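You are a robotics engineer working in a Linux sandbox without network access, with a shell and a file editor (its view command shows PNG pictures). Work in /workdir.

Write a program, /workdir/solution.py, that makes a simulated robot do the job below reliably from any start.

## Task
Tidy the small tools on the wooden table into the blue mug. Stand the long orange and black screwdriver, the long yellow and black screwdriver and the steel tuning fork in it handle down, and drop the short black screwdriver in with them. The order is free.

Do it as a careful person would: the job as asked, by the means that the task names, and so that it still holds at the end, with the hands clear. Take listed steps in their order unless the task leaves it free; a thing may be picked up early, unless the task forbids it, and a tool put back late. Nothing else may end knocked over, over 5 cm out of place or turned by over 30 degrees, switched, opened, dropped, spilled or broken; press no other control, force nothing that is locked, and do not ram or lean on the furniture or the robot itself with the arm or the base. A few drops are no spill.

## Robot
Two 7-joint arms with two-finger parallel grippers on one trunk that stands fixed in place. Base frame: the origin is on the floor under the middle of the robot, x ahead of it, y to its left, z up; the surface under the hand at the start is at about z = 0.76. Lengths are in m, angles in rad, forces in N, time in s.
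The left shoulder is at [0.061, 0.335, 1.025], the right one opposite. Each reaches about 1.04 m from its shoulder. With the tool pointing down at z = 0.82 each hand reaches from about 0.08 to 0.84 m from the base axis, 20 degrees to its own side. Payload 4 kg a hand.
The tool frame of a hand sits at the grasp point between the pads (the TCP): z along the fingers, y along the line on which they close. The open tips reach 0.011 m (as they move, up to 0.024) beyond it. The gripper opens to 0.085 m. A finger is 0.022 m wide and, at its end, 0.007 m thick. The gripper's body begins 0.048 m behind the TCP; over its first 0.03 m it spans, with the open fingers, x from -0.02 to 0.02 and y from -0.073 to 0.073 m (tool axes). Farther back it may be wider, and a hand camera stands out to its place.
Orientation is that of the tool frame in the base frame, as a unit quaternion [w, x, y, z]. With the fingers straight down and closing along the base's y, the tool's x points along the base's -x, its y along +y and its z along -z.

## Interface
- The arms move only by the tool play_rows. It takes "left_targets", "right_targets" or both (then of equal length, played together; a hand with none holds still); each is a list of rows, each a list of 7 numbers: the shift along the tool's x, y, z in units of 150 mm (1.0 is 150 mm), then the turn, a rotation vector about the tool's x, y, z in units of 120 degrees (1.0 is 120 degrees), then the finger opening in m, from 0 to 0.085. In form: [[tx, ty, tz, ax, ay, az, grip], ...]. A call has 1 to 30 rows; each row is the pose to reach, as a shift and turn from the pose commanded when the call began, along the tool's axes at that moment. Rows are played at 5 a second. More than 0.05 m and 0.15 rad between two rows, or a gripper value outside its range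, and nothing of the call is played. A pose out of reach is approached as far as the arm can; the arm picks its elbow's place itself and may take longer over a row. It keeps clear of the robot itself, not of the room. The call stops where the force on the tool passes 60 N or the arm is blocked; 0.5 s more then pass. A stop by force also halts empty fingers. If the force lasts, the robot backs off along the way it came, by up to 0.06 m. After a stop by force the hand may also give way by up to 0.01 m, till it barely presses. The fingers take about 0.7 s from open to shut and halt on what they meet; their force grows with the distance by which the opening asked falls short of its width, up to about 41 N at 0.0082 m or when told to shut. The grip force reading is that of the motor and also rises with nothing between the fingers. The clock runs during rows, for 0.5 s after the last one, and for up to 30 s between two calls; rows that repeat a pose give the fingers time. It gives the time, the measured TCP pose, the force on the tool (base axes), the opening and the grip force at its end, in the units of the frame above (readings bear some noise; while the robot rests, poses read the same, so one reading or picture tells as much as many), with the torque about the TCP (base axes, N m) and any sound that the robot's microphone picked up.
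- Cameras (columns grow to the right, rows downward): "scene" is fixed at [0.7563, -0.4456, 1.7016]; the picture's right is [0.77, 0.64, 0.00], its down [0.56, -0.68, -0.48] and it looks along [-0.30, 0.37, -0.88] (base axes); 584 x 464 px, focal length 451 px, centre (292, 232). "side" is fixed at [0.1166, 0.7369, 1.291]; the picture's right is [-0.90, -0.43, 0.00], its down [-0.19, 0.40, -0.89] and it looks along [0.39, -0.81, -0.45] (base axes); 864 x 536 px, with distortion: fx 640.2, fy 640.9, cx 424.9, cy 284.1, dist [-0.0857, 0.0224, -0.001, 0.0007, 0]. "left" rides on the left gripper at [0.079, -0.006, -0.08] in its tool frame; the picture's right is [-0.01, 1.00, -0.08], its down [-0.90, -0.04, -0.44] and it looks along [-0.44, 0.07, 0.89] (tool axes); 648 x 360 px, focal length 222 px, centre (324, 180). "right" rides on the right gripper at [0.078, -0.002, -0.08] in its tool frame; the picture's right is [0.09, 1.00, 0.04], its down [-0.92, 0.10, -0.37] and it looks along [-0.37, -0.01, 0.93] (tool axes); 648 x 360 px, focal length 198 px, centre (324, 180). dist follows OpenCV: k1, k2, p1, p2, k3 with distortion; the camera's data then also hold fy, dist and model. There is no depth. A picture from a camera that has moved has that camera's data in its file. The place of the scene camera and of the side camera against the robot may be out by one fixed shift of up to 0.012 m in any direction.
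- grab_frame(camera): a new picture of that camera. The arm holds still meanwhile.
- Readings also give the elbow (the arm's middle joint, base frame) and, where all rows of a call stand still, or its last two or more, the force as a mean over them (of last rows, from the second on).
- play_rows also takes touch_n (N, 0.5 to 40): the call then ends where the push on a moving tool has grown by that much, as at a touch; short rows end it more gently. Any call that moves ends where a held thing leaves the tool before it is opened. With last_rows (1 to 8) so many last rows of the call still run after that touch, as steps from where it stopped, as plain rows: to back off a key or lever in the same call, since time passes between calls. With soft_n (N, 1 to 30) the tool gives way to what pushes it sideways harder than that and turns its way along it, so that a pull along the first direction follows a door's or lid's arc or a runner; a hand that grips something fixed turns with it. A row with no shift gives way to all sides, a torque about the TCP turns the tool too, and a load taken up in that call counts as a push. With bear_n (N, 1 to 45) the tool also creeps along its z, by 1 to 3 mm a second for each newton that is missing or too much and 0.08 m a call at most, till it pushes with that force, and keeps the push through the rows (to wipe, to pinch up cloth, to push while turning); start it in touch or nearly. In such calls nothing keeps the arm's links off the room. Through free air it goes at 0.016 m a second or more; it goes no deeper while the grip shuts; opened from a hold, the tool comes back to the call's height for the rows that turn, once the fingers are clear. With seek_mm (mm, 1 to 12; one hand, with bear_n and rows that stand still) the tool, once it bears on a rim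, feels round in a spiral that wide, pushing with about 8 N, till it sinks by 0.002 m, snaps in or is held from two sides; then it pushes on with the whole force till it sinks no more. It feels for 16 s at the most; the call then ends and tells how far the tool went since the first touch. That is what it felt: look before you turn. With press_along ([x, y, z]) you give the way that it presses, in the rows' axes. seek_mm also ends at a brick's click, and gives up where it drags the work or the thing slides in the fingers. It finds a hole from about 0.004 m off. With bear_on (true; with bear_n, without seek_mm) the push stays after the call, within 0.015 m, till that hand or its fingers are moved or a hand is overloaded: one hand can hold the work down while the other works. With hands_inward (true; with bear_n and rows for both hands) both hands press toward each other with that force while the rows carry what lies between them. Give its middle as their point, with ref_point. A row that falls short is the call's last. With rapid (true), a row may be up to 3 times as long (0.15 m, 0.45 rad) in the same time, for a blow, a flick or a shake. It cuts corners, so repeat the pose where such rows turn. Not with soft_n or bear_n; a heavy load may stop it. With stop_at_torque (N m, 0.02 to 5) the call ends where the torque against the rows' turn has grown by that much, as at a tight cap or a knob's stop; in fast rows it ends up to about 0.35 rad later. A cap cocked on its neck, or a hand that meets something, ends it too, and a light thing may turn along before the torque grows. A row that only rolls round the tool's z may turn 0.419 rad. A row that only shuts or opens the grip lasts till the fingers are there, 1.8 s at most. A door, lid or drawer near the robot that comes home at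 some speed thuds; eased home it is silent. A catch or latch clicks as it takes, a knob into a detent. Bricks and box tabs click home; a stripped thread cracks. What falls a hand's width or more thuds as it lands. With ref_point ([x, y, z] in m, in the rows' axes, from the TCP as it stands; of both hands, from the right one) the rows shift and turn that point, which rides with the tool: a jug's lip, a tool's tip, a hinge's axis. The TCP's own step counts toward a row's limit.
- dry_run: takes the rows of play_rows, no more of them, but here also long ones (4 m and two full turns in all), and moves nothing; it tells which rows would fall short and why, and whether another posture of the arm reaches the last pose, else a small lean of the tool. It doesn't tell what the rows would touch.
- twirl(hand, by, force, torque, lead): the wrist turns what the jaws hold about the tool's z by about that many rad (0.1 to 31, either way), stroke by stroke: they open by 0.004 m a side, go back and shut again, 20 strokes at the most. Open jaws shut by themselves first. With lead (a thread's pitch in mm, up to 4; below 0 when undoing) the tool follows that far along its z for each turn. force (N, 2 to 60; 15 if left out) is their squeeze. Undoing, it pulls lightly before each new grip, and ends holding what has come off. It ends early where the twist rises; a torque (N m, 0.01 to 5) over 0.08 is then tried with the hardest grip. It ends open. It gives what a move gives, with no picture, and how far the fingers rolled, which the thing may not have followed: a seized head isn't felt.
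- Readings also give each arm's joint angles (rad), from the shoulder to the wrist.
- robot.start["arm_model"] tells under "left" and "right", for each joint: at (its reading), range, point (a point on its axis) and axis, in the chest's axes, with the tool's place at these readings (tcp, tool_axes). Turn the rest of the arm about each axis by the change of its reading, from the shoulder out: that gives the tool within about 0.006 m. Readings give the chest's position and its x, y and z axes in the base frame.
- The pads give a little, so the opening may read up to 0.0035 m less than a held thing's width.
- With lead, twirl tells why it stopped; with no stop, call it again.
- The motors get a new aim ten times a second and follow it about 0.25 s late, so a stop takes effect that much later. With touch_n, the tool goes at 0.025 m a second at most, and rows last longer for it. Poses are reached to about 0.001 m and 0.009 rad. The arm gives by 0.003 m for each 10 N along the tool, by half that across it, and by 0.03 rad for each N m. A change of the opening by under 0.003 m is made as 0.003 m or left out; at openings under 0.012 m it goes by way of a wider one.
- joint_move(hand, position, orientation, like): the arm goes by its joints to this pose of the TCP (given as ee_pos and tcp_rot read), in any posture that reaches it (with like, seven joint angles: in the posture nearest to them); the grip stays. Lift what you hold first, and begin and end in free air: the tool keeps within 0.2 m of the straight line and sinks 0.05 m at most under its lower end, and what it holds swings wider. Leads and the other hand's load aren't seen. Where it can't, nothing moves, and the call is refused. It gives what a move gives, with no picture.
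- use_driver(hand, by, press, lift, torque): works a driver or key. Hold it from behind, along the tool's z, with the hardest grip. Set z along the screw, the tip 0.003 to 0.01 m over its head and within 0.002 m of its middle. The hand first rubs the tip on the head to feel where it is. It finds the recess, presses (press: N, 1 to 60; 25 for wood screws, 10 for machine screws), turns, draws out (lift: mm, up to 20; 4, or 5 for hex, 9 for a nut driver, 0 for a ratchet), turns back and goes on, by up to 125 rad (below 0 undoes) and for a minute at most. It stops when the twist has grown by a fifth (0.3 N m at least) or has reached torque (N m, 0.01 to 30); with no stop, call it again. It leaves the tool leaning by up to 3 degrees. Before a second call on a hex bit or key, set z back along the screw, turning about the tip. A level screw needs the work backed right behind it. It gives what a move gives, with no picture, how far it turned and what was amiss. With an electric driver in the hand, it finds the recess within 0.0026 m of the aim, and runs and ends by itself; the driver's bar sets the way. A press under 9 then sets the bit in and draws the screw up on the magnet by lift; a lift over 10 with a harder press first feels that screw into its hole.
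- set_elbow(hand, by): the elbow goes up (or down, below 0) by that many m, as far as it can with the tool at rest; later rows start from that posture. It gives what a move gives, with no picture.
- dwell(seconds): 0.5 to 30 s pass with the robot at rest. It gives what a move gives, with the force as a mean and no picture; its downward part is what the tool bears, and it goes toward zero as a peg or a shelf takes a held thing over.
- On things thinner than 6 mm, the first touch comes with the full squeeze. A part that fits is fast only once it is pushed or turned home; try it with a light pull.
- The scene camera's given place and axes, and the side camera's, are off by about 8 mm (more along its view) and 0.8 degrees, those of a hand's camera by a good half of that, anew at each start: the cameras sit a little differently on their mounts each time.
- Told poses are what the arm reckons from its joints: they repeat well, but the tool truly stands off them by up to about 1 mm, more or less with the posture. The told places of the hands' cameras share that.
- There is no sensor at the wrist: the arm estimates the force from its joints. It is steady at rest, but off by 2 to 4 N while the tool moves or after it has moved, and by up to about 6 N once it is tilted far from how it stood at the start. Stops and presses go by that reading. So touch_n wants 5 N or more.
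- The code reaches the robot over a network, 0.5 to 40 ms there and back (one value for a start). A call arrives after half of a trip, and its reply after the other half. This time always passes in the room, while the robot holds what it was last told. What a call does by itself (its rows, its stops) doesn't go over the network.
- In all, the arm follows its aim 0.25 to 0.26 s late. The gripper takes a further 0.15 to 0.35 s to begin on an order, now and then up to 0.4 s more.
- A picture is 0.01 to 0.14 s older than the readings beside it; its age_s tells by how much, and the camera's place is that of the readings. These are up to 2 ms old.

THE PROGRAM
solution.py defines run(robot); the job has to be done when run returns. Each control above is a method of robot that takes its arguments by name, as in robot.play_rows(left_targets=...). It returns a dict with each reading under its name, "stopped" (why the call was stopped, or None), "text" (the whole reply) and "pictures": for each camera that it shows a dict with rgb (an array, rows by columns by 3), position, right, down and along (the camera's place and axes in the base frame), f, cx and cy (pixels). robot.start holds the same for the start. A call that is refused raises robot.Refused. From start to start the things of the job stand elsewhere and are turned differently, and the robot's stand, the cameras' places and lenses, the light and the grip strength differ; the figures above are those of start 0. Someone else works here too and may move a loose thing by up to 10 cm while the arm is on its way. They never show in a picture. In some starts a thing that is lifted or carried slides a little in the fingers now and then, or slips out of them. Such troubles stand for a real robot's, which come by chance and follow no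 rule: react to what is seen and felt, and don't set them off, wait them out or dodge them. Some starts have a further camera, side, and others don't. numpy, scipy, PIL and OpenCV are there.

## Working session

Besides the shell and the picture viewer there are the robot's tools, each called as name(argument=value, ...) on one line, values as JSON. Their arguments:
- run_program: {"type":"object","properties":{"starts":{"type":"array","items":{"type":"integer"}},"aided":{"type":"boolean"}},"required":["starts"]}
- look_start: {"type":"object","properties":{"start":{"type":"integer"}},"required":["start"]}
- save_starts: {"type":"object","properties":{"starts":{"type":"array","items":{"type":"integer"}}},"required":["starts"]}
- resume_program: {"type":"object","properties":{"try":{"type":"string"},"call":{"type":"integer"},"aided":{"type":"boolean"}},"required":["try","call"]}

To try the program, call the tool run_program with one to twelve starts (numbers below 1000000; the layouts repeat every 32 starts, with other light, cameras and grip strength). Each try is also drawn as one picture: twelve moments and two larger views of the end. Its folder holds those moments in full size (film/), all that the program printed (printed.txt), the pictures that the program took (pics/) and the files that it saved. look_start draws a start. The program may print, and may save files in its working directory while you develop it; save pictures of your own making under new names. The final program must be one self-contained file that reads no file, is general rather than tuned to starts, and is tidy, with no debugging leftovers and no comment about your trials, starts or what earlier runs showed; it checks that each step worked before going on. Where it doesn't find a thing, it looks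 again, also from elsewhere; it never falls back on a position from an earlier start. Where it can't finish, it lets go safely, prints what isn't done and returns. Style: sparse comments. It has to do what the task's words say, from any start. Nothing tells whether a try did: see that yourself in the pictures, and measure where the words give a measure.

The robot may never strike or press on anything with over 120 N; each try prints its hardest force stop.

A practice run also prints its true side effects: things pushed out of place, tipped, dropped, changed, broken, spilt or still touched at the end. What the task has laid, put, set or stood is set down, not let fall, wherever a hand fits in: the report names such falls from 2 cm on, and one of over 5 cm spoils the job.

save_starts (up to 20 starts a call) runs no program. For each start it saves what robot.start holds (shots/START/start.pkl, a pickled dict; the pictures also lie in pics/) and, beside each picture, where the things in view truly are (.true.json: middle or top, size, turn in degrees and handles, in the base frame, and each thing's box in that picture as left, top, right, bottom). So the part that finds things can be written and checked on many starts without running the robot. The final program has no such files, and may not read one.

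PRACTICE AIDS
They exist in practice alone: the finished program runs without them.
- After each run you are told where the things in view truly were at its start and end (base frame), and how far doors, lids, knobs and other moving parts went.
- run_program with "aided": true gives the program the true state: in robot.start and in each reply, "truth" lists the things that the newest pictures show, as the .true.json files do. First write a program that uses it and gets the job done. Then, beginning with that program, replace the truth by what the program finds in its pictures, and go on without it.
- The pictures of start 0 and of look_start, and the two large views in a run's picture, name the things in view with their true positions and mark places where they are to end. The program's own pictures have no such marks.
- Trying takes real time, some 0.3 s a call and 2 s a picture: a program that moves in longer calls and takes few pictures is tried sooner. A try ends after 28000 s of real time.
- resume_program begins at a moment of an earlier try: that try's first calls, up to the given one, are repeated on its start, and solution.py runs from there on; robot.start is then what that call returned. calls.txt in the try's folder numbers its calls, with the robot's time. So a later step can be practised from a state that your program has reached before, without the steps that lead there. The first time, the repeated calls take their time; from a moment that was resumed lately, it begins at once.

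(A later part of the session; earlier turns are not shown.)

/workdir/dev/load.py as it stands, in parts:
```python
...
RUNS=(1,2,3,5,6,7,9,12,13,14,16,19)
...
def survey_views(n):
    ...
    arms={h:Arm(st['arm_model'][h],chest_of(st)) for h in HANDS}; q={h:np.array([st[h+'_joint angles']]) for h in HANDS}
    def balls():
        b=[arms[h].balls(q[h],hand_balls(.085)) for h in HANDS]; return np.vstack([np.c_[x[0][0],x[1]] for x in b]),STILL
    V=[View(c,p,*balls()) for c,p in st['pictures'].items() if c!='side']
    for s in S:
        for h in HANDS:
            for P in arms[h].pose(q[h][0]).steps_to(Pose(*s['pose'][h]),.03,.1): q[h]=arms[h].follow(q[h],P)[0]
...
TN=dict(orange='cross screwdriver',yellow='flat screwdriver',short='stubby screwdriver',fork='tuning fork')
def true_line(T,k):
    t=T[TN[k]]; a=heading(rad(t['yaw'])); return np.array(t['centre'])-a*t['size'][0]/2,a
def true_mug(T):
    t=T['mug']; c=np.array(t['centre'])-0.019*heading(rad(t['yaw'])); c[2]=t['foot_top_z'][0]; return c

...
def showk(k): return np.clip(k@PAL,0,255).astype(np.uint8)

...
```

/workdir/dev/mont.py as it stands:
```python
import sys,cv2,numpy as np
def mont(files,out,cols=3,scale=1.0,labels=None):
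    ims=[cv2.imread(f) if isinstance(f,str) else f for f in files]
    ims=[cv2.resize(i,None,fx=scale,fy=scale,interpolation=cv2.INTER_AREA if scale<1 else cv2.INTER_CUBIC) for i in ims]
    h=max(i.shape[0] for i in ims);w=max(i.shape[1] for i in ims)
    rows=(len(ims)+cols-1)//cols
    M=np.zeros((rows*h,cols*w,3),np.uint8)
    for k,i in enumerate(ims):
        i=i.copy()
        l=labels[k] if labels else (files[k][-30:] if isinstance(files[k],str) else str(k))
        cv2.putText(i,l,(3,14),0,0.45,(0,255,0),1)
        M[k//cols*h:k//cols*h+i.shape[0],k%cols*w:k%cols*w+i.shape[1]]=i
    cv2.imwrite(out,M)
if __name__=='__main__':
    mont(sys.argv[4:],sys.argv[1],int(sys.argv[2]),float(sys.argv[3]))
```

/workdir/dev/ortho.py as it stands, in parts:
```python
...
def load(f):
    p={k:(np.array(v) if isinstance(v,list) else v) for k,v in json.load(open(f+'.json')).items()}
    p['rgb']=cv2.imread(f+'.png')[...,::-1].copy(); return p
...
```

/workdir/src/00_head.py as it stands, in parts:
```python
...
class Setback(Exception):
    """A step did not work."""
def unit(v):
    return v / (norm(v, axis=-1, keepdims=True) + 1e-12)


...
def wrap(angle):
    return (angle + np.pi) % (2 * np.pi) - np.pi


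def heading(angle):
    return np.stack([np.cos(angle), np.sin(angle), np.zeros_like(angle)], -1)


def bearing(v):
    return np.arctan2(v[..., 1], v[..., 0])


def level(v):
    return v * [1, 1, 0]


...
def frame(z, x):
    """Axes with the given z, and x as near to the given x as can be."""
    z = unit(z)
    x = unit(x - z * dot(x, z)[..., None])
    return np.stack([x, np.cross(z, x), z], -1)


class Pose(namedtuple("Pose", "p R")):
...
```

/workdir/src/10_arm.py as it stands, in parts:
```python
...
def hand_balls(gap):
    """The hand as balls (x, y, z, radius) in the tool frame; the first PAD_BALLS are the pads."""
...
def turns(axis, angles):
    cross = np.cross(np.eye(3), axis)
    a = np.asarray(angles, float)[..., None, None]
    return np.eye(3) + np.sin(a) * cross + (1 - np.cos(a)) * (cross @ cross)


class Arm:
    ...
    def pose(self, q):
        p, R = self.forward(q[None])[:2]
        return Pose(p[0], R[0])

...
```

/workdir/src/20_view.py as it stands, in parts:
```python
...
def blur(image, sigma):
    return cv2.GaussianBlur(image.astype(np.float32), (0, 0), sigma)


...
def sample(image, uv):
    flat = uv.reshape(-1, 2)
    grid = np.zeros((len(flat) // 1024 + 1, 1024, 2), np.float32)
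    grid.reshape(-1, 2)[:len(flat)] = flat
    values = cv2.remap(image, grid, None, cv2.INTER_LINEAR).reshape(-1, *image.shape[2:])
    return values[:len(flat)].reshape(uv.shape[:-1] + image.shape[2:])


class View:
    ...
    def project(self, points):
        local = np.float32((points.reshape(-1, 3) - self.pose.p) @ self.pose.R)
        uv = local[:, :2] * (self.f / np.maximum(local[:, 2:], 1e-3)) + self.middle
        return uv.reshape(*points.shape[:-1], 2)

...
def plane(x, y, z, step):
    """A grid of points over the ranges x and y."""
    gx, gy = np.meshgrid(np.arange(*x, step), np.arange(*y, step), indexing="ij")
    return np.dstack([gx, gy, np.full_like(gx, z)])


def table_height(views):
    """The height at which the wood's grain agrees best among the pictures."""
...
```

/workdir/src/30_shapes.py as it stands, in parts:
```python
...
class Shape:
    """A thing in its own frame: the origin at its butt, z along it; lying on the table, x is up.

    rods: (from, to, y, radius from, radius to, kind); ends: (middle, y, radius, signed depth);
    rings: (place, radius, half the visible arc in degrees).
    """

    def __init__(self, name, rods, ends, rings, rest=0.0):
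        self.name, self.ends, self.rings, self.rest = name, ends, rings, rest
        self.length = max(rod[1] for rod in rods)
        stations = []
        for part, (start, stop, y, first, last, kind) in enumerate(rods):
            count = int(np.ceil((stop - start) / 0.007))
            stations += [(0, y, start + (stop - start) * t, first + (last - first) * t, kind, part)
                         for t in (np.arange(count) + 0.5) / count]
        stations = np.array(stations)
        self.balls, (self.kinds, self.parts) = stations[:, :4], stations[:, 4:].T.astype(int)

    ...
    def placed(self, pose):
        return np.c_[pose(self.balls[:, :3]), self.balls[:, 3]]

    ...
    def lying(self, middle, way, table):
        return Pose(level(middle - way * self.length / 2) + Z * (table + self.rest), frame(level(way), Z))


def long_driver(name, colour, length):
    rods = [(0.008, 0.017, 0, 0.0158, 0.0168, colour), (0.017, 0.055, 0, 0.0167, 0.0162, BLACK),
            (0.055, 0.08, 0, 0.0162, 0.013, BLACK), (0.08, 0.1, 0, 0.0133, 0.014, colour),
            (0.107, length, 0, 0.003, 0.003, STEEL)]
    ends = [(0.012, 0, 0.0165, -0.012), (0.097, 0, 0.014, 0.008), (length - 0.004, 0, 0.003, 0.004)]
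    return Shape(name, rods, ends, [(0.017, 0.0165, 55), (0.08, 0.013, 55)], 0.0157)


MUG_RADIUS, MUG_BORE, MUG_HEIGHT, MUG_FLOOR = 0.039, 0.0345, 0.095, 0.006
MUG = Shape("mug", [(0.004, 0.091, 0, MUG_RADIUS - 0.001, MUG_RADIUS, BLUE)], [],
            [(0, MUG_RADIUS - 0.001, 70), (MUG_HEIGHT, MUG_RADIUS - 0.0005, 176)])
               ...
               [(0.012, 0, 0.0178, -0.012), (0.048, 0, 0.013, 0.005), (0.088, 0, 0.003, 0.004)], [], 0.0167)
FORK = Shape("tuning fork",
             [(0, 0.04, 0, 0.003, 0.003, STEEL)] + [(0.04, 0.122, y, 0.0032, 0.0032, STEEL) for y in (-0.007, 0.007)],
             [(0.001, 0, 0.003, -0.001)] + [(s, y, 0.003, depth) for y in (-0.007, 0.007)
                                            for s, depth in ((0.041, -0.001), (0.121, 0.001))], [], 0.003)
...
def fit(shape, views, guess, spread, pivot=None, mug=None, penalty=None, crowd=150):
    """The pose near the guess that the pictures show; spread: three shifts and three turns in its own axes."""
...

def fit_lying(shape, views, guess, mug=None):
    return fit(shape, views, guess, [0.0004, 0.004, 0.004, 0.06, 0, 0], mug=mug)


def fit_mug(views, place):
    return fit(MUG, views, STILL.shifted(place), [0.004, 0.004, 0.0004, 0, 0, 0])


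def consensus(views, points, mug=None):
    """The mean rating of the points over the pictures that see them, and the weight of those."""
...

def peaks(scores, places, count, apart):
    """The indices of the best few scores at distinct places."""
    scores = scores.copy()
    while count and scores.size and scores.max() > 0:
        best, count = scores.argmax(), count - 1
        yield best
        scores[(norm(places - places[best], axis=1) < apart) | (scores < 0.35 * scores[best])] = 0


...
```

View /tmp/m.png

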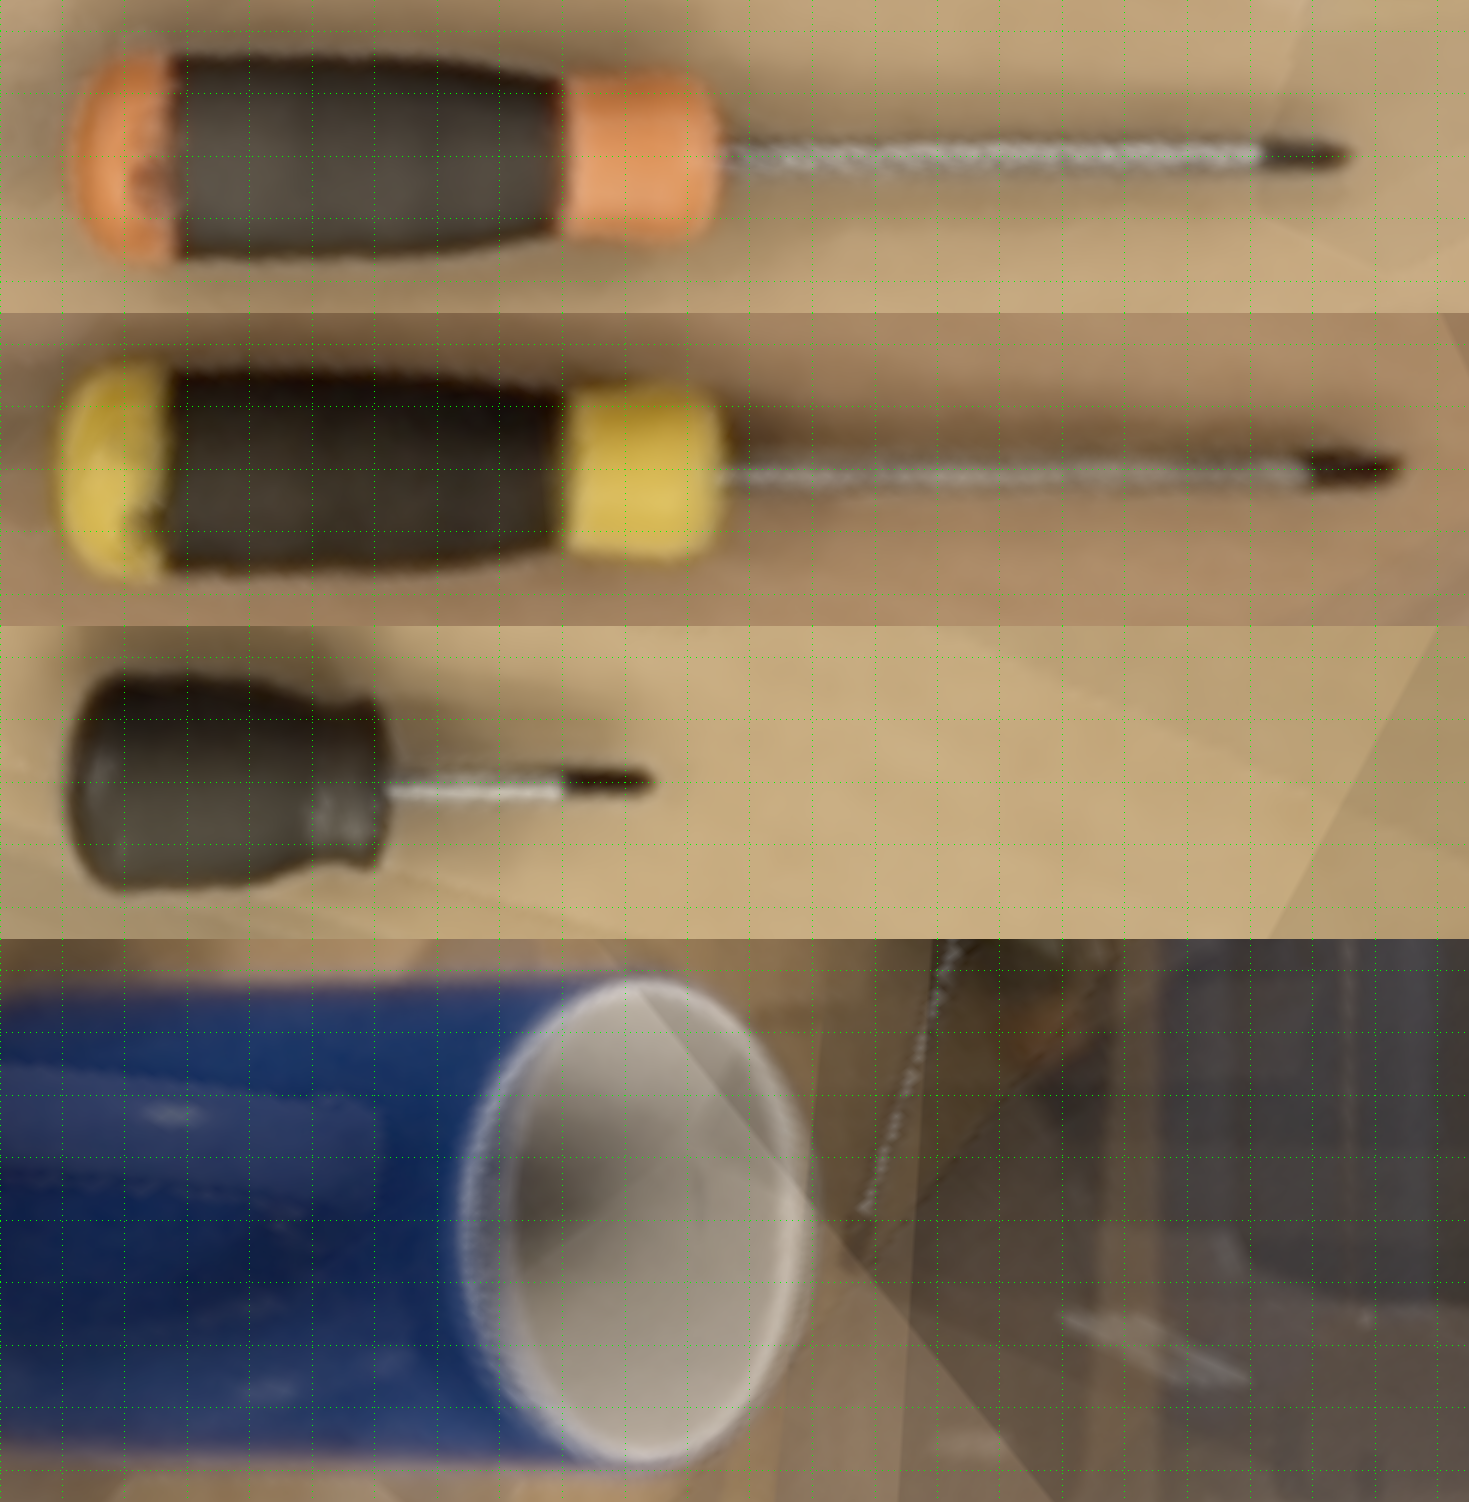

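```bash
cd /workdir && python3 - <<'E'
f='/workdir/src/30_shapes.py'; s=open(f).read()
s=s.replace('''    rings: (place, radius, half the visible arc in degrees).
''','''    rings: (place, radius, half the visible arc in degrees); rest, droop: how its axis lies on a table.
''')
s=s.replace('''rest=0.0):
        self.name, self.ends, self.rings, self.rest = name, ends, rings, rest''','''rest=0.0, droop=0.0):
        self.name, self.ends, self.rings, self.rest, self.droop = name, ends, rings, rest, droop''')
s=s.replace('''        return Pose(level(middle - way * self.length / 2) + Z * (table + self.rest), frame(level(way), Z))
''','''        way = unit(level(way))
        butt = level(middle - way * self.length / 2) + Z * (table + self.rest)
        return Pose(butt, frame(way - Z * self.droop, Z))
''')
s=s.replace("(0.107, length, 0, 0.003, 0.003, STEEL)","(0.106, length, 0, 0.0028, 0.0028, STEEL)").replace("55)], 0.0157)","55)], 0.0172, 0.054)")
a=s.index("MUG = Shape"); b=s.index("FORK = Shape")
s=s[:a]+'''MUG = Shape("mug", [(0.006, 0.091, 0, MUG_RADIUS - 0.0025, MUG_RADIUS - 0.0005, BLUE)], [],
            [(0.002, MUG_RADIUS - 0.003, 70), (MUG_HEIGHT - 0.0005, MUG_RADIUS - 0.0005, 176)])
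ORANGE_DRIVER = long_driver("orange screwdriver", ORANGE, 0.205)
YELLOW_DRIVER = long_driver("yellow screwdriver", YELLOW, 0.215)
STUBBY = Shape("short screwdriver",
               [(0.007, 0.028, 0, 0.0175, 0.017, BLACK), (0.028, 0.049, 0, 0.0163, 0.0122, BLACK),
                (0.053, 0.094, 0, 0.0028, 0.0028, STEEL)],
               [(0.009, 0, 0.018, -0.009), (0.048, 0, 0.0135, 0.004), (0.09, 0, 0.003, 0.004)], [], 0.0183, 0.105)
'''+s[b:]
a=s.index("def fit_lying"); b=s.index("def fit_mug")
s=s[:a]+'''def fit_lying(shape, views, guess, mug, off=0.004):
    return fit(shape, views, guess, [0.0004, off, off, 2.5 * off / shape.length, 0.003, 0], mug=mug)


'''+s[b:]
a=s.index("AREA = ")
s=s[:a].rstrip()+"\n"
open(f,'w').write(s)
E
cat > src/40_room.py <<'E'
# ---------------------------------------------------------------- the table and what is on it

AREA = ((0.08, 1.14), (-0.62, 0.62))


class Table:
    """The table top; its frame's x points from the robot to the wall."""

    def __init__(self, views):
        self.z = table_height(views)
        grid = plane((0.05, 1.25), (-0.8, 1.0), self.z, 0.005)
        kinds, seen = consensus(views, grid)
        patches, _ = ndimage.label(ndimage.binary_opening((kinds[..., WOOD] > 0.6) & (seen > 0.1), iterations=3))
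        if not patches.any():
            raise Setback("the table was not found")
        wood = grid[patches == np.bincount(patches[patches > 0]).argmax()]
        yaws = rad(np.arange(-30, 30, 0.5))
        depths = np.diff(np.percentile(wood @ heading(yaws).T, [1, 99], axis=0), axis=0)
        self.axes = turns(Z, yaws[depths.argmin()])[:, :2]
        self.low, self.high = np.percentile(wood @ self.axes, [0.3, 99.7], axis=0)

    def inside(self, points):
        """How far the points lie within the table's edges."""
        flat = points @ self.axes
        return np.minimum(flat - self.low, self.high - flat).min(-1)


def find_mug(views, table):
    feet = plane(*AREA, table.z, 0.005).reshape(-1, 3)
    feet = feet[table.inside(feet) > 0]
    contrast, seen = 0, 0.5
    for view in views:
        facing = unit(level(view.pose.p - feet))
        across = np.cross(Z, facing)
        wall = [feet + MUG_RADIUS * (np.cos(a) * facing + np.sin(a) * across) + Z * z
                for a in (-0.8, 0, 0.8) for z in (0.015, 0.08)]
        beside = [feet + 0.05 * (Z + across), feet + 0.05 * (Z - across), feet + Z * MUG_HEIGHT, feet + 0.05 * facing]
        uv = view.project(np.array(wall + beside))
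        blue, weight = sample(view.kinds[..., BLUE], uv), sample(view.clear, uv).min(0)
        contrast, seen = contrast + weight * (blue[:6].mean(0) - blue[6:].mean(0)), seen + weight
    fits = [fit_mug(views, feet[i]) for i in peaks(contrast / seen - 0.25, feet, 3, 0.015)]
    return max(fits, key=lambda found: found.quality * min(1, found.seen / 0.3), default=None)


def handle_balls(mug, way):
    bow = np.array([(0.048, 0.078), (0.063, 0.072), (0.072, 0.058), (0.07, 0.041), (0.061, 0.028), (0.047, 0.021)])
    return np.c_[mug + bow @ [way, Z], np.full(len(bow), 0.01)]


def find_handle(views, mug):
    ways = heading(rad(np.arange(0, 360, 4)))
    kinds = consensus(views, np.array([handle_balls(mug, way)[:, :3] for way in ways]))[0]
    rating = (kinds[..., BLUE] - 0.5 * kinds[..., WOOD]).mean(1)
    return ways[ndimage.gaussian_filter1d(rating, 1, mode="wrap").argmax()]


def find_tool(shape, views, table, mug, allowed):
    """Searches the table top for a lying tool; allowed(points) tells where it may be."""
    step = 0.002
    grid = plane(*AREA, table.z, step)
    on_table = table.inside(grid) > 0.003
    layers = {}
    for thick in set(shape.balls[:, 3] > 0.01):
        place = shape.balls[(shape.balls[:, 3] > 0.01) == thick, 2].mean()
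        layers[thick] = consensus(views, grid + Z * (shape.rest - shape.droop * place), mug)[0]
    main, ground = layers[shape is not FORK], PLAIN if shape is FORK else WOOD
    around = np.where(on_table, layers[False][..., ground], 0.6)
    seeds = grid[::2, ::2][((main[..., shape.kinds[0]] > 0.3) & (blur(around, 8) > 0.2))[::2, ::2]]
    seeds = seeds[(table.inside(seeds) > -0.2 * shape.length) & allowed(seeds)]
    groups = [(shape.balls[shape.parts == part, 1:3], layers[ball[3] > 0.01][..., kind])
              for part, (ball, kind) in dict(zip(shape.parts, zip(shape.balls, shape.kinds))).items()]
    rim = abs(shape.balls[:, 1]) + 1.2 * shape.balls[:, 3] + 0.009
    groups += [(np.c_[sign * rim, shape.balls[:, 2]][::2], around) for sign in (1, -1)]
    groups += [(np.array([[0, -0.012], [0, shape.length + 0.012]]), around)]
    lead, ways = groups[0][0][:, 1].mean(), heading(rad(np.arange(0, 360, 3)))
    scores = np.ones((len(seeds), len(ways)))
    for spots, rating in groups:
        offsets = (spots[:, 1:] - lead) * ways[:, None] + spots[:, :1] * np.cross(Z, ways)[:, None]
        uv = np.float32((seeds - grid[0, 0])[:, None, None, 1::-1] / step) + np.float32(offsets[..., 1::-1] / step)
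        scores *= 0.1 + 0.9 * sample(blur(rating, 0.7), uv).mean(2)
    middles = (seeds[:, None] + ways * (shape.length / 2 - lead)).reshape(-1, 3)
    ways = np.tile(ways, (len(seeds), 1))
    fits = [(fit_lying(shape, views, shape.lying(middles[i], ways[i], table.z), mug, off), scores.flat[i])
            for i in peaks(scores.ravel(), np.c_[middles, 0.03 * ways], 4, 0.015) for off in (0.003, 0.008)]
    return max(fits, key=lambda pair: pair[0].quality * pair[1] ** 0.1, default=[None])[0]


def ball_gaps(points, balls):
    """The distance from each point to the nearest of the balls."""
    flat = points.reshape(-1, 3)
    return (cdist(flat, balls[:, :3]) - balls[:, 3]).min(1, initial=1.0).reshape(points.shape[:-1])


class Clutter:
    """What else stands on the table: the space over it through which no picture shows bare wood."""

    STEP, HEIGHT = 0.01, 0.18

    def __init__(self, views, table, known):
        base = plane((0.05, 1.2), (-0.75, 0.9), table.z + self.STEP / 2, self.STEP)
        cells = base[:, :, None] + Z * np.arange(0, self.HEIGHT, self.STEP)[:, None]
        wood, seen = 0, 0
        for view in views:
            uv = view.project(cells)
            wood = wood + sample(cv2.erode(blur(view.kinds[..., WOOD], 1), None), uv) ** 2
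            seen = seen + sample(view.clear, uv)
        solid = (wood < np.clip(0.14 * seen, 0.5, 1.1)) & (table.inside(cells) > 0.015)
        solid[solid] = ball_gaps(cells[solid], known) > 0.016
        solid &= (ndimage.binary_dilation(solid[..., :2].any(2), iterations=3))[..., None]
        lumps, count = ndimage.label(solid)
        footing = np.bincount(lumps[..., :2].ravel(), minlength=count + 1)
        solid &= ((footing > 0) & (np.bincount(lumps.ravel()) > 60))[lumps]
        self.corner, self.solid = cells[0, 0, 0], solid
        self.room = ndimage.distance_transform_edt(~np.pad(solid, ((0, 0), (0, 0), (0, 25))), self.STEP)

    def gaps(self, points):
        index = np.moveaxis((points - self.corner) / self.STEP, -1, 0)
        return ndimage.map_coordinates(self.room, index, order=1, mode="nearest") - 0.7 * self.STEP
E
cat > dev/t_find.py <<'E'
exec(open('/workdir/dev/load.py').read())
SH=dict(orange=ORANGE_DRIVER,yellow=YELLOW_DRIVER,short=STUBBY,fork=FORK)
ims=[]
for n in RUNS:
    V,T,st=survey_views(n); t=time.time(); tb=Table(V)
    m=find_mug(V,tb); hw=find_handle(V,m.pose.p); out=[n,tb.low,tb.high-tb.low,'mug',((m.pose.p-true_mug(T))*1000).round(1),round(m.quality,2),round(np.degrees(wrap(bearing(hw)-rad(T['mug']['yaw']))))]
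    taken=np.vstack([MUG.placed(m.pose),handle_balls(m.pose.p,hw)])
    for k,sh in SH.items():
        f=find_tool(sh,V,tb,m.pose.p,lambda p:ball_gaps(p,taken)>.004)
        taken=np.vstack([taken,sh.placed(f.pose)])
        p,a=true_line(T,k); e=frame(a,Z).T@(f.pose.p-p)
        out+=['|',k[0],(e[1:]*1000).round(1),round(np.degrees(wrap(bearing(f.pose.z)-bearing(a))),1),round(f.quality,2)]
    t1=time.time(); c=Clutter(V,tb,taken)
    print(*out,round(t1-t,1),round(time.time()-t1,1))
    H=(c.solid*np.arange(1,19)).max(2); im=cv2.applyColorMap((H*14).astype(np.uint8),cv2.COLORMAP_JET); im[H==0]=0
    g=plane((0.05,1.2),(-.75,.9),tb.z,.01); im[(H==0)&(tb.inside(g)>0)]=70
    im=cv2.resize(im,None,fx=3,fy=3,interpolation=0)
    px=lambda p:tuple(int(x) for x in((p-c.corner)[1::-1]/.01*3+1))
    for b in taken: cv2.circle(im,px(b[:3]),int(b[3]*300),(255,255,255),1)
    for k,x in T.items():
        if 'size' in x and k not in TN.values() and k!='mug':
            R=turns(Z,rad(x['yaw'])); cv2.polylines(im,[np.array([px(x['centre']+R@(np.array(s)*x['size']/2)) for s in((1,1,0),(1,-1,0),(-1,-1,0),(-1,1,0))])],True,(255,0,255))
    ims.append(im[::-1,::-1])
mont(ims,'/tmp/m.png',3,1,[str(n) for n in RUNS])
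E
python3 dev/t_find.py
```

```text
1 [ 0.248 -0.503] [0.625 1.272] mug [-1.4  1.   0.6] 0.95 -1 | o [-0.5 -1.1] -0.6 0.84 | y [-0.5 -0.9] -0.2 0.83 | s [-0.1  0.9] -0.2 0.94 | f [0.3 0.7] 0.3 0.79 14.7 0.2
2 [ 0.28 -0.43] [0.625 1.18 ] mug [-1.1 -0.4  0.7] 0.97 -1 | o [-0.7 -2.4] -0.5 0.77 | y [-0.2 -0.2] -0.4 0.79 | s [-0.7  1. ] -1.3 0.8 | f [-0.8 -0.1] -0.2 0.8 12.8 0.2
3 [ 0.211 -0.438] [0.628 1.077] mug [0.6 0.5 0.4] 0.92 -2 | o [ 1. -2.] 0.1 0.79 | y [ 0.3 -1.1] -0.0 0.81 | s [-1.2  1.8] -0.7 0.82 | f [ 277.2 -520.3] 148.6 0.53 12.6 0.2
5 [ 0.462 -0.398] [0.628 1.382] mug [0.9 1.6 1.5] 0.93 4 | o [ 1.6 -2.6] -0.0 0.74 | y [-3.6 -1.5] -0.9 0.82 | s [1.3 2.1] 0.0 0.87 | f [ 0.5 -0.1] -0.3 0.75 12.7 0.3
6 [ 0.253 -0.504] [0.624 0.978] mug [-1.1  0.5  1.1] 0.91 2 | o [ 0.2 -1.5] -0.6 0.74 | y [0.5 2.1] 0.1 0.78 | s [-0.5  0.7] -0.6 0.84 | f [-0.7  1.1] -0.3 0.72 13.8 0.2
7 [ 0.205 -0.483] [0.619 1.228] mug [-2.1 -0.6  0.5] 0.91 2 | o [-2.3 -2.2] -0.4 0.74 | y [-1.6  0.1] -0.4 0.87 | s [532.6 435.2] 19.6 0.43 | f [-622.7  270.6] 178.4 0.56 13.0 0.2
9 [ 0.276 -0.376] [0.63  1.249] mug [-0.2 -0.9 -0.7] 0.87 0 | o [-0.7 -1.7] 0.1 0.78 | y [ 1.1 -1.2] -0.1 0.82 | s [-0.5  0.8] -0.4 0.82 | f [ 1.1 -0.1] 0.1 0.68 14.7 0.2
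12 [ 0.271 -0.64 ] [0.633 1.387] mug [-1.2 -0.7 -0.4] 0.83 -2 | o [ 0.6 -1.8] 0.1 0.68 | y [ 0.9 -0.8] -0.2 0.76 | s [-1.5  0.8] -1.3 0.91 | f [1.2 0.6] 0.2 0.75 15.1 0.3
13 [ 0.285 -0.539] [0.629 1.09 ] mug [1.2 1.4 1. ] 0.96 2 | o [ 0.1 -2.3] -0.2 0.79 | y [-0.2 -1.3] -0.2 0.79 | s [-0.5  1.2] -0.6 0.89 | f [-0.1  0. ] 0.2 0.77 14.5 0.2
14 [ 0.247 -0.469] [0.621 1.371] mug [0.7 1.5 0.7] 0.97 -5 | o [ 0.5 -1. ] -0.1 0.73 | y [-1.  -0.6] -0.8 0.81 | s [-235.6  417.3] -146.0 0.37 | f [0.1 0.3] 0.7 0.7 13.0 0.3
16 [ 0.24 -0.41] [0.63  1.126] mug [-0.5  2.1  0.4] 0.86 -2 | o [ 0.3 -2.1] -0.1 0.74 | y [ 1.1 -0.6] 0.1 0.8 | s [-0.8  1.1] -0.2 0.77 | f [ 0.6 -0.3] 0.4 0.72 13.0 0.2
19 [ 0.287 -0.263] [0.63  1.117] mug [-1.2 -0.8  1.3] 0.91 -2 | o [-1.8 -2.3] -0.9 0.75 | y [-1.8  0.4] 0.1 0.74 | s [-0.2  1.2] -1.1 0.82 | f [-0.3  1.2] 0.0 0.71 13.2 0.2
```

View /tmp/m.png

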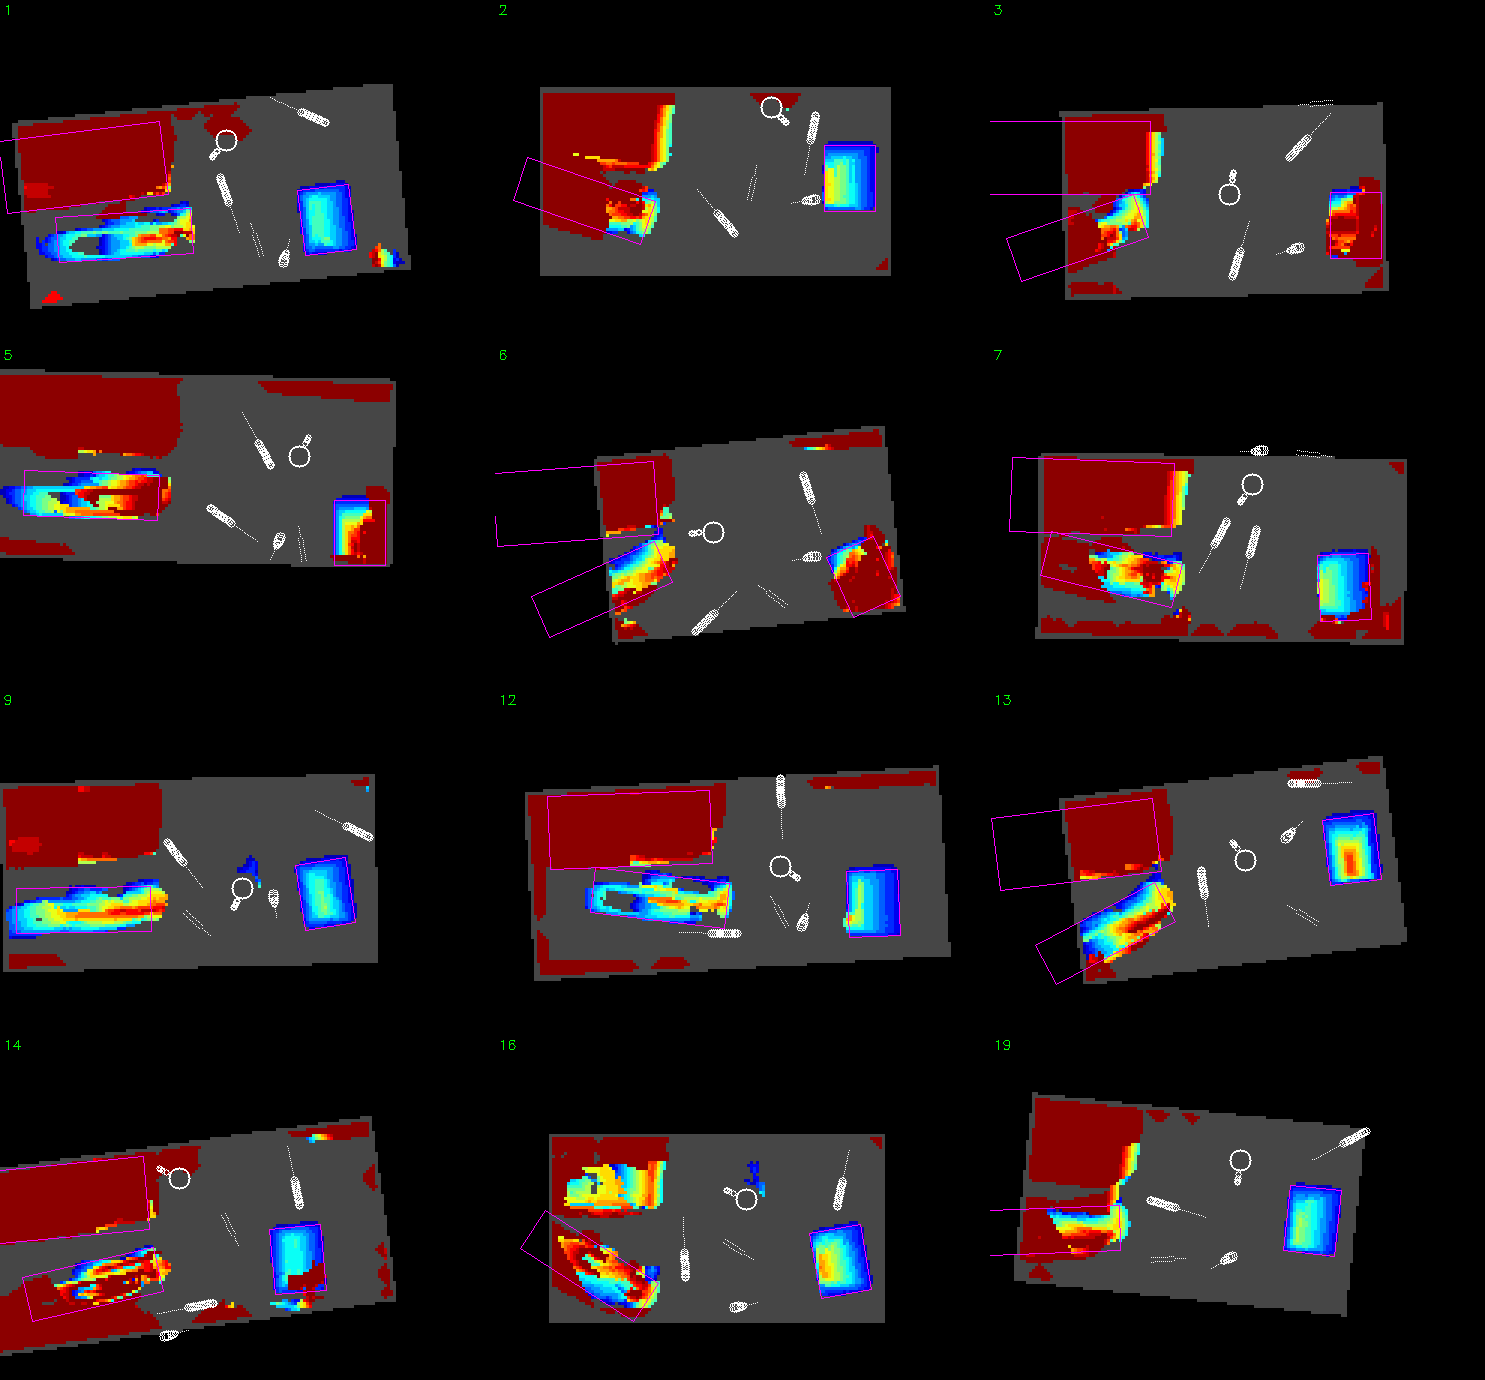

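```bash
cd /workdir && cat > /tmp/t.py <<'E'
exec(open('/workdir/dev/load.py').read())
ims=[]
for n in (3,7,14,16):
    V,T,st=survey_views(n); tb=Table(V)
    g=plane((0.1,.95),(-.45,.6),tb.z+.005,.002); k,s=consensus(V,g); im=showk(k[...,:6]); im[abs(tb.inside(g))<.001]=(0,255,0)
    ims.append(im[::-1,::-1])
    if n==7: ims.append(cv2.resize(V[3].rgb[...,::-1],None,fx=.8,fy=.8))
    if n==16: ims+=[cv2.resize(x,None,fx=.8,fy=.8) for x in(V[0].rgb[...,::-1],showk(V[0].kinds[...,:6]),V[10].rgb[...,::-1],showk(V[10].kinds[...,:6]))]
mont(ims,'/tmp/m.png',3,1)
E
python3 /tmp/t.py
```

```text
(no output)
```

View /tmp/m.png

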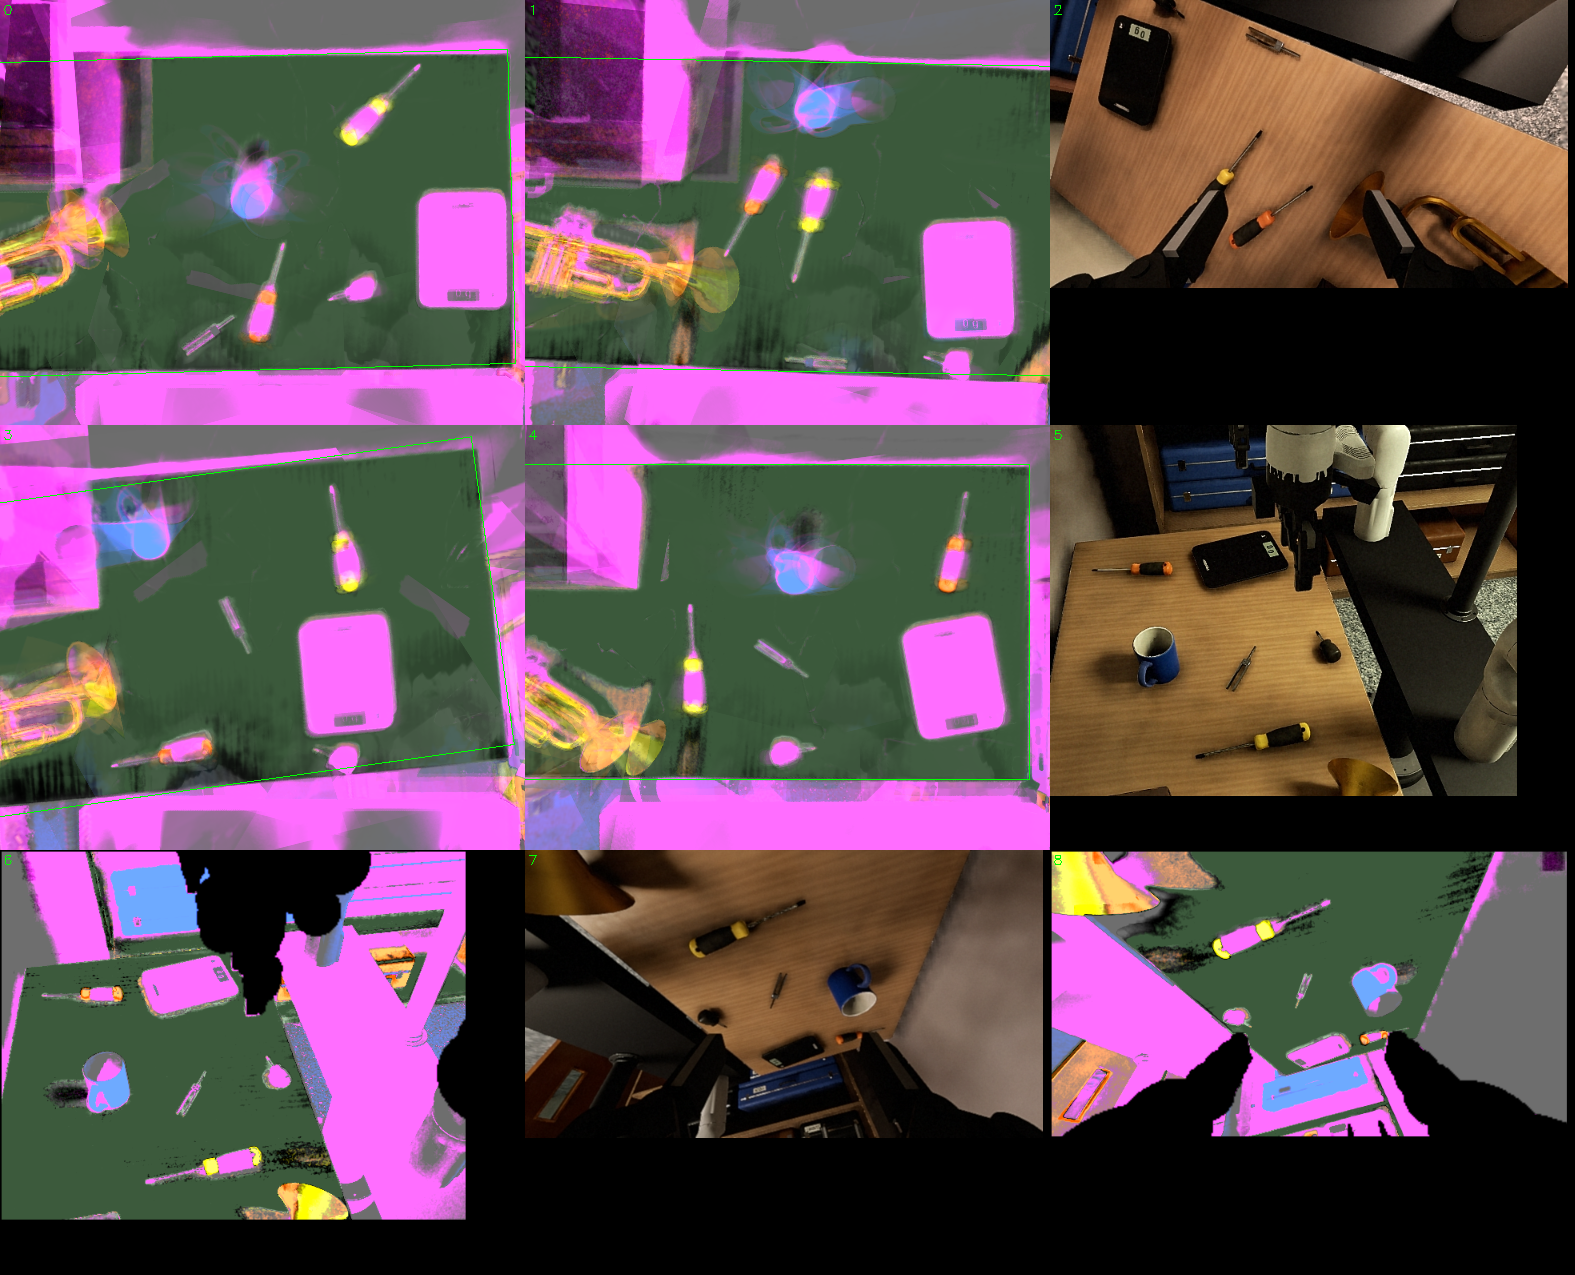

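```bash
cd /workdir && python3 - <<'E'
f='/workdir/src/40_room.py'; s=open(f).read()
s=s.replace('''        layers[thick] = consensus(views, grid + Z * (shape.rest - shape.droop * place), mug)[0]
''','''        layers[thick] = np.zeros((*on_table.shape, PLAIN + 1), np.float32)
        layers[thick][near] = consensus(views, grid[near] + Z * (shape.rest - shape.droop * place), mug)[0]
        layers[thick][~on_table, BLACK:STEEL + 1] *= 0.25
''')
s=s.replace("    on_table = table.inside(grid) > 0.003\n","    on_table, near = table.inside(grid) > 0.003, table.inside(grid) > -0.25 * shape.length\n")
s=s.replace("[..., ground], 0.6)","[..., ground], 0.5)")
s=s.replace("seeds = seeds[(table.inside(seeds) > -0.2 * shape.length) & allowed(seeds)]","seeds = seeds[allowed(seeds)]")
s=s.replace("""    ways = np.tile(ways, (len(seeds), 1))
""","""    ways, scores = np.tile(ways, (len(seeds), 1)), scores.ravel() * (table.inside(middles) > 0.004)
""").replace("scores.flat[i]","scores[i]").replace("peaks(scores.ravel(), ","peaks(scores, ")
s=s.replace("""[0.3, 99.7], axis=0)
""","""[0.3, 99.7], axis=0)
        self.high[1] += 0.3
""")
a=s.index("class Clutter"); b=s.index("    def gaps(self")
s=s[:a]+'''class Clutter:
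    """What else stands on the table: the space over it through which no picture shows bare wood."""

    STEP, HEIGHT, SLAB = 0.01, 0.17, 0.02

    def __init__(self, views, table, mug, known):
        base = plane((0.05, 1.2), (-0.75, 0.9), table.z + self.STEP / 2, self.STEP)
        kinds = consensus(views, base, mug)[0]
        covered = (kinds[..., WOOD] < 0.35) & (table.inside(base) > 0.012) & (ball_gaps(base, known) > 0.012)
        covered = ndimage.binary_closing(covered & (norm(level(base - mug), axis=2) > 0.075))
        lumps, count = ndimage.label(ndimage.binary_opening(covered, np.ones((3, 3))))
        self.flat, self.tall = np.zeros((2, *lumps.shape), bool)
        for lump in (lumps == label for label in range(1, count + 1)):
            area = lump.sum() * self.STEP ** 2
            if 0.015 < area < 0.06 and kinds[lump, BLACK].mean() > 0.7:
                self.flat |= lump
            elif area > 0.006 or kinds[lump, ORANGE:YELLOW + 1].mean() > 0.15:
                self.tall |= ndimage.binary_dilation(lump, iterations=4)
        self.table, self.cells = table, base[:, :, None] + Z * np.arange(0, self.HEIGHT, self.STEP)[:, None]
        self.wood, self.seen = np.zeros((2, *self.cells[self.tall].shape[:2]))
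        self.wood[norm(level(self.cells[self.tall] - mug), axis=2) < 0.06] = 9
        self.wood[ball_gaps(self.cells[self.tall], known) < 0.012] = 9
        self.carve(views)

    def carve(self, views):
        cells = self.cells[self.tall]
        for view in views:
            uv, eye = view.project(cells), view.pose.p
            landing = eye + (cells - eye) * (eye[2] - self.table.z) / np.maximum(eye[2] - cells[..., 2:], 1e-3)
            bare = sample(cv2.erode(blur(view.kinds[..., WOOD], 1), None), uv) ** 2
            self.wood += bare * (self.table.inside(landing) > 0)
            self.seen += sample(view.clear, uv) * (self.table.inside(landing) > 0)
        solid = np.zeros((*self.tall.shape, 45), bool)
        solid[self.tall, :cells.shape[1]] = self.wood < np.clip(0.2 * self.seen, 0.5, 1.1)
        solid[self.flat, :round(self.SLAB / self.STEP)] = True
        lumps, _ = ndimage.label(solid)
        solid &= np.isin(lumps, lumps[..., :2]) & (np.bincount(lumps.ravel()) > 30)[lumps]
        solid[0, 0, 0] = True
        self.room = ndimage.distance_transform_edt(~solid, self.STEP)

'''+s[b:].replace("self.corner","self.cells[0, 0, 0]")
open(f,'w').write(s)
f='/workdir/dev/load.py'; s=open(f).read()
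s=s.replace("""        b=[arms[h].balls(q[h],hand_balls(.085)) for h in HANDS]; return""","""        b=[arms[h].balls(q[h],hand_balls(.085)) for h in HANDS]
        if s:
            for x,h in zip(b,HANDS): x[0][0][:-ARM_BALLS]=Pose(*s['pose'][h])(hand_balls(.085)[:,:3])
        return""").replace("    def balls():","    s=None\n    def balls():")
open(f,'w').write(s)
f='/workdir/dev/t_find.py'; s=open(f).read()
s=s.replace("Clutter(V,tb,taken)","Clutter(V,tb,m.pose.p,taken); c.solid=c.room[...,:18]==0; c.corner=c.cells[0,0,0]")
open(f,'w').write(s)
E
rm /tmp/cal*.pkl; python3 dev/t_find.py
```

```text
1 [ 0.249 -0.498] [0.625 1.572] mug [-1.5  1.   0.6] 0.95 -1 | o [-0.5 -1.1] -0.6 0.84 | y [-0.6 -1. ] -0.3 0.83 | s [-0.1  0.9] -0.2 0.94 | f [0.4 0.7] 0.3 0.79 12.5 0.2
2 [ 0.279 -0.436] [0.629 1.483] mug [-1.1 -0.5  0.7] 0.97 -1 | o [-0.8 -2.4] -0.5 0.77 | y [-0.2 -0.2] -0.4 0.79 | s [-0.6  1.1] -1.3 0.8 | f [-0.7 -0.1] -0.2 0.8 9.7 0.2
3 [ 0.211 -0.438] [0.628 1.377] mug [0.6 0.5 0.4] 0.92 -2 | o [ 1.  -1.9] 0.2 0.79 | y [ 0.3 -1.1] -0.0 0.81 | s [-1.2  1.8] -0.6 0.82 | f [-0.5  0.4] -0.1 0.73 10.2 0.2
5 [ 0.462 -0.396] [0.628 1.681] mug [0.9 1.6 1.4] 0.92 4 | o [ 1.6 -2.8] -0.1 0.73 | y [-3.8 -1.4] -1.0 0.82 | s [1.4 2.2] 0.1 0.87 | f [ 0.6 -0.1] -0.3 0.75 10.8 0.2
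6 [ 0.253 -0.51 ] [0.626 1.279] mug [-1.   0.5  1.1] 0.91 2 | o [ 0.3 -1.5] -0.6 0.74 | y [0.6 2.1] 0.1 0.78 | s [-0.5  0.7] -0.6 0.84 | f [-0.7  1.1] -0.2 0.72 11.5 0.2
7 [ 0.205 -0.483] [0.619 1.528] mug [-2.1 -0.7  0.6] 0.9 2 | o [-2.3 -2.3] -0.4 0.74 | y [-1.5  0.1] -0.4 0.87 | s [-1.   0.7] -1.9 0.82 | f [-1.3  1.5] 0.2 0.65 11.0 0.2
9 [ 0.276 -0.376] [0.63  1.549] mug [-0.5 -0.6 -0.2] 0.87 0 | o [-0.6 -1.7] 0.2 0.78 | y [ 1.  -1.1] -0.2 0.82 | s [-0.5  0.9] -0.4 0.82 | f [ 1.1 -0. ] 0.1 0.68 11.4 0.2
12 [ 0.271 -0.64 ] [0.633 1.686] mug [-1.2 -0.7 -0.4] 0.83 -2 | o [ 0.5 -2. ] 0.1 0.67 | y [ 0.8 -0.7] -0.2 0.76 | s [-1.4  0.8] -1.1 0.91 | f [1.2 0.7] 0.2 0.75 12.8 0.3
13 [ 0.285 -0.539] [0.629 1.39 ] mug [1.2 1.4 1. ] 0.96 2 | o [ 0.2 -2.3] -0.2 0.79 | y [-0.1 -1.4] -0.2 0.79 | s [-0.4  1.2] -0.5 0.89 | f [-0.2  0.1] 0.1 0.77 12.6 0.2
14 [ 0.247 -0.469] [0.621 1.671] mug [0.6 1.4 0.7] 0.97 -5 | o [ 0.5 -1. ] -0.0 0.73 | y [-1.  -0.6] -0.7 0.81 | s [24.7  2.1] 14.9 0.49 | f [0.1 0.3] 0.7 0.7 10.8 0.2
16 [ 0.24 -0.41] [0.63  1.426] mug [-0.5  2.2  0.5] 0.86 -2 | o [ 0.3 -2.1] -0.1 0.74 | y [ 1.1 -0.6] 0.2 0.8 | s [-0.6  1. ] -0.0 0.77 | f [ 0.6 -0.3] 0.4 0.72 11.6 0.2
19 [ 0.287 -0.263] [0.63  1.416] mug [-1.2 -0.7  1.3] 0.91 -2 | o [-1.8 -2.2] -1.0 0.75 | y [-1.8  0.3] 0.1 0.74 | s [-0.3  1.2] -1.1 0.82 | f [-0.3  1.1] 0.1 0.71 11.2 0.2
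```

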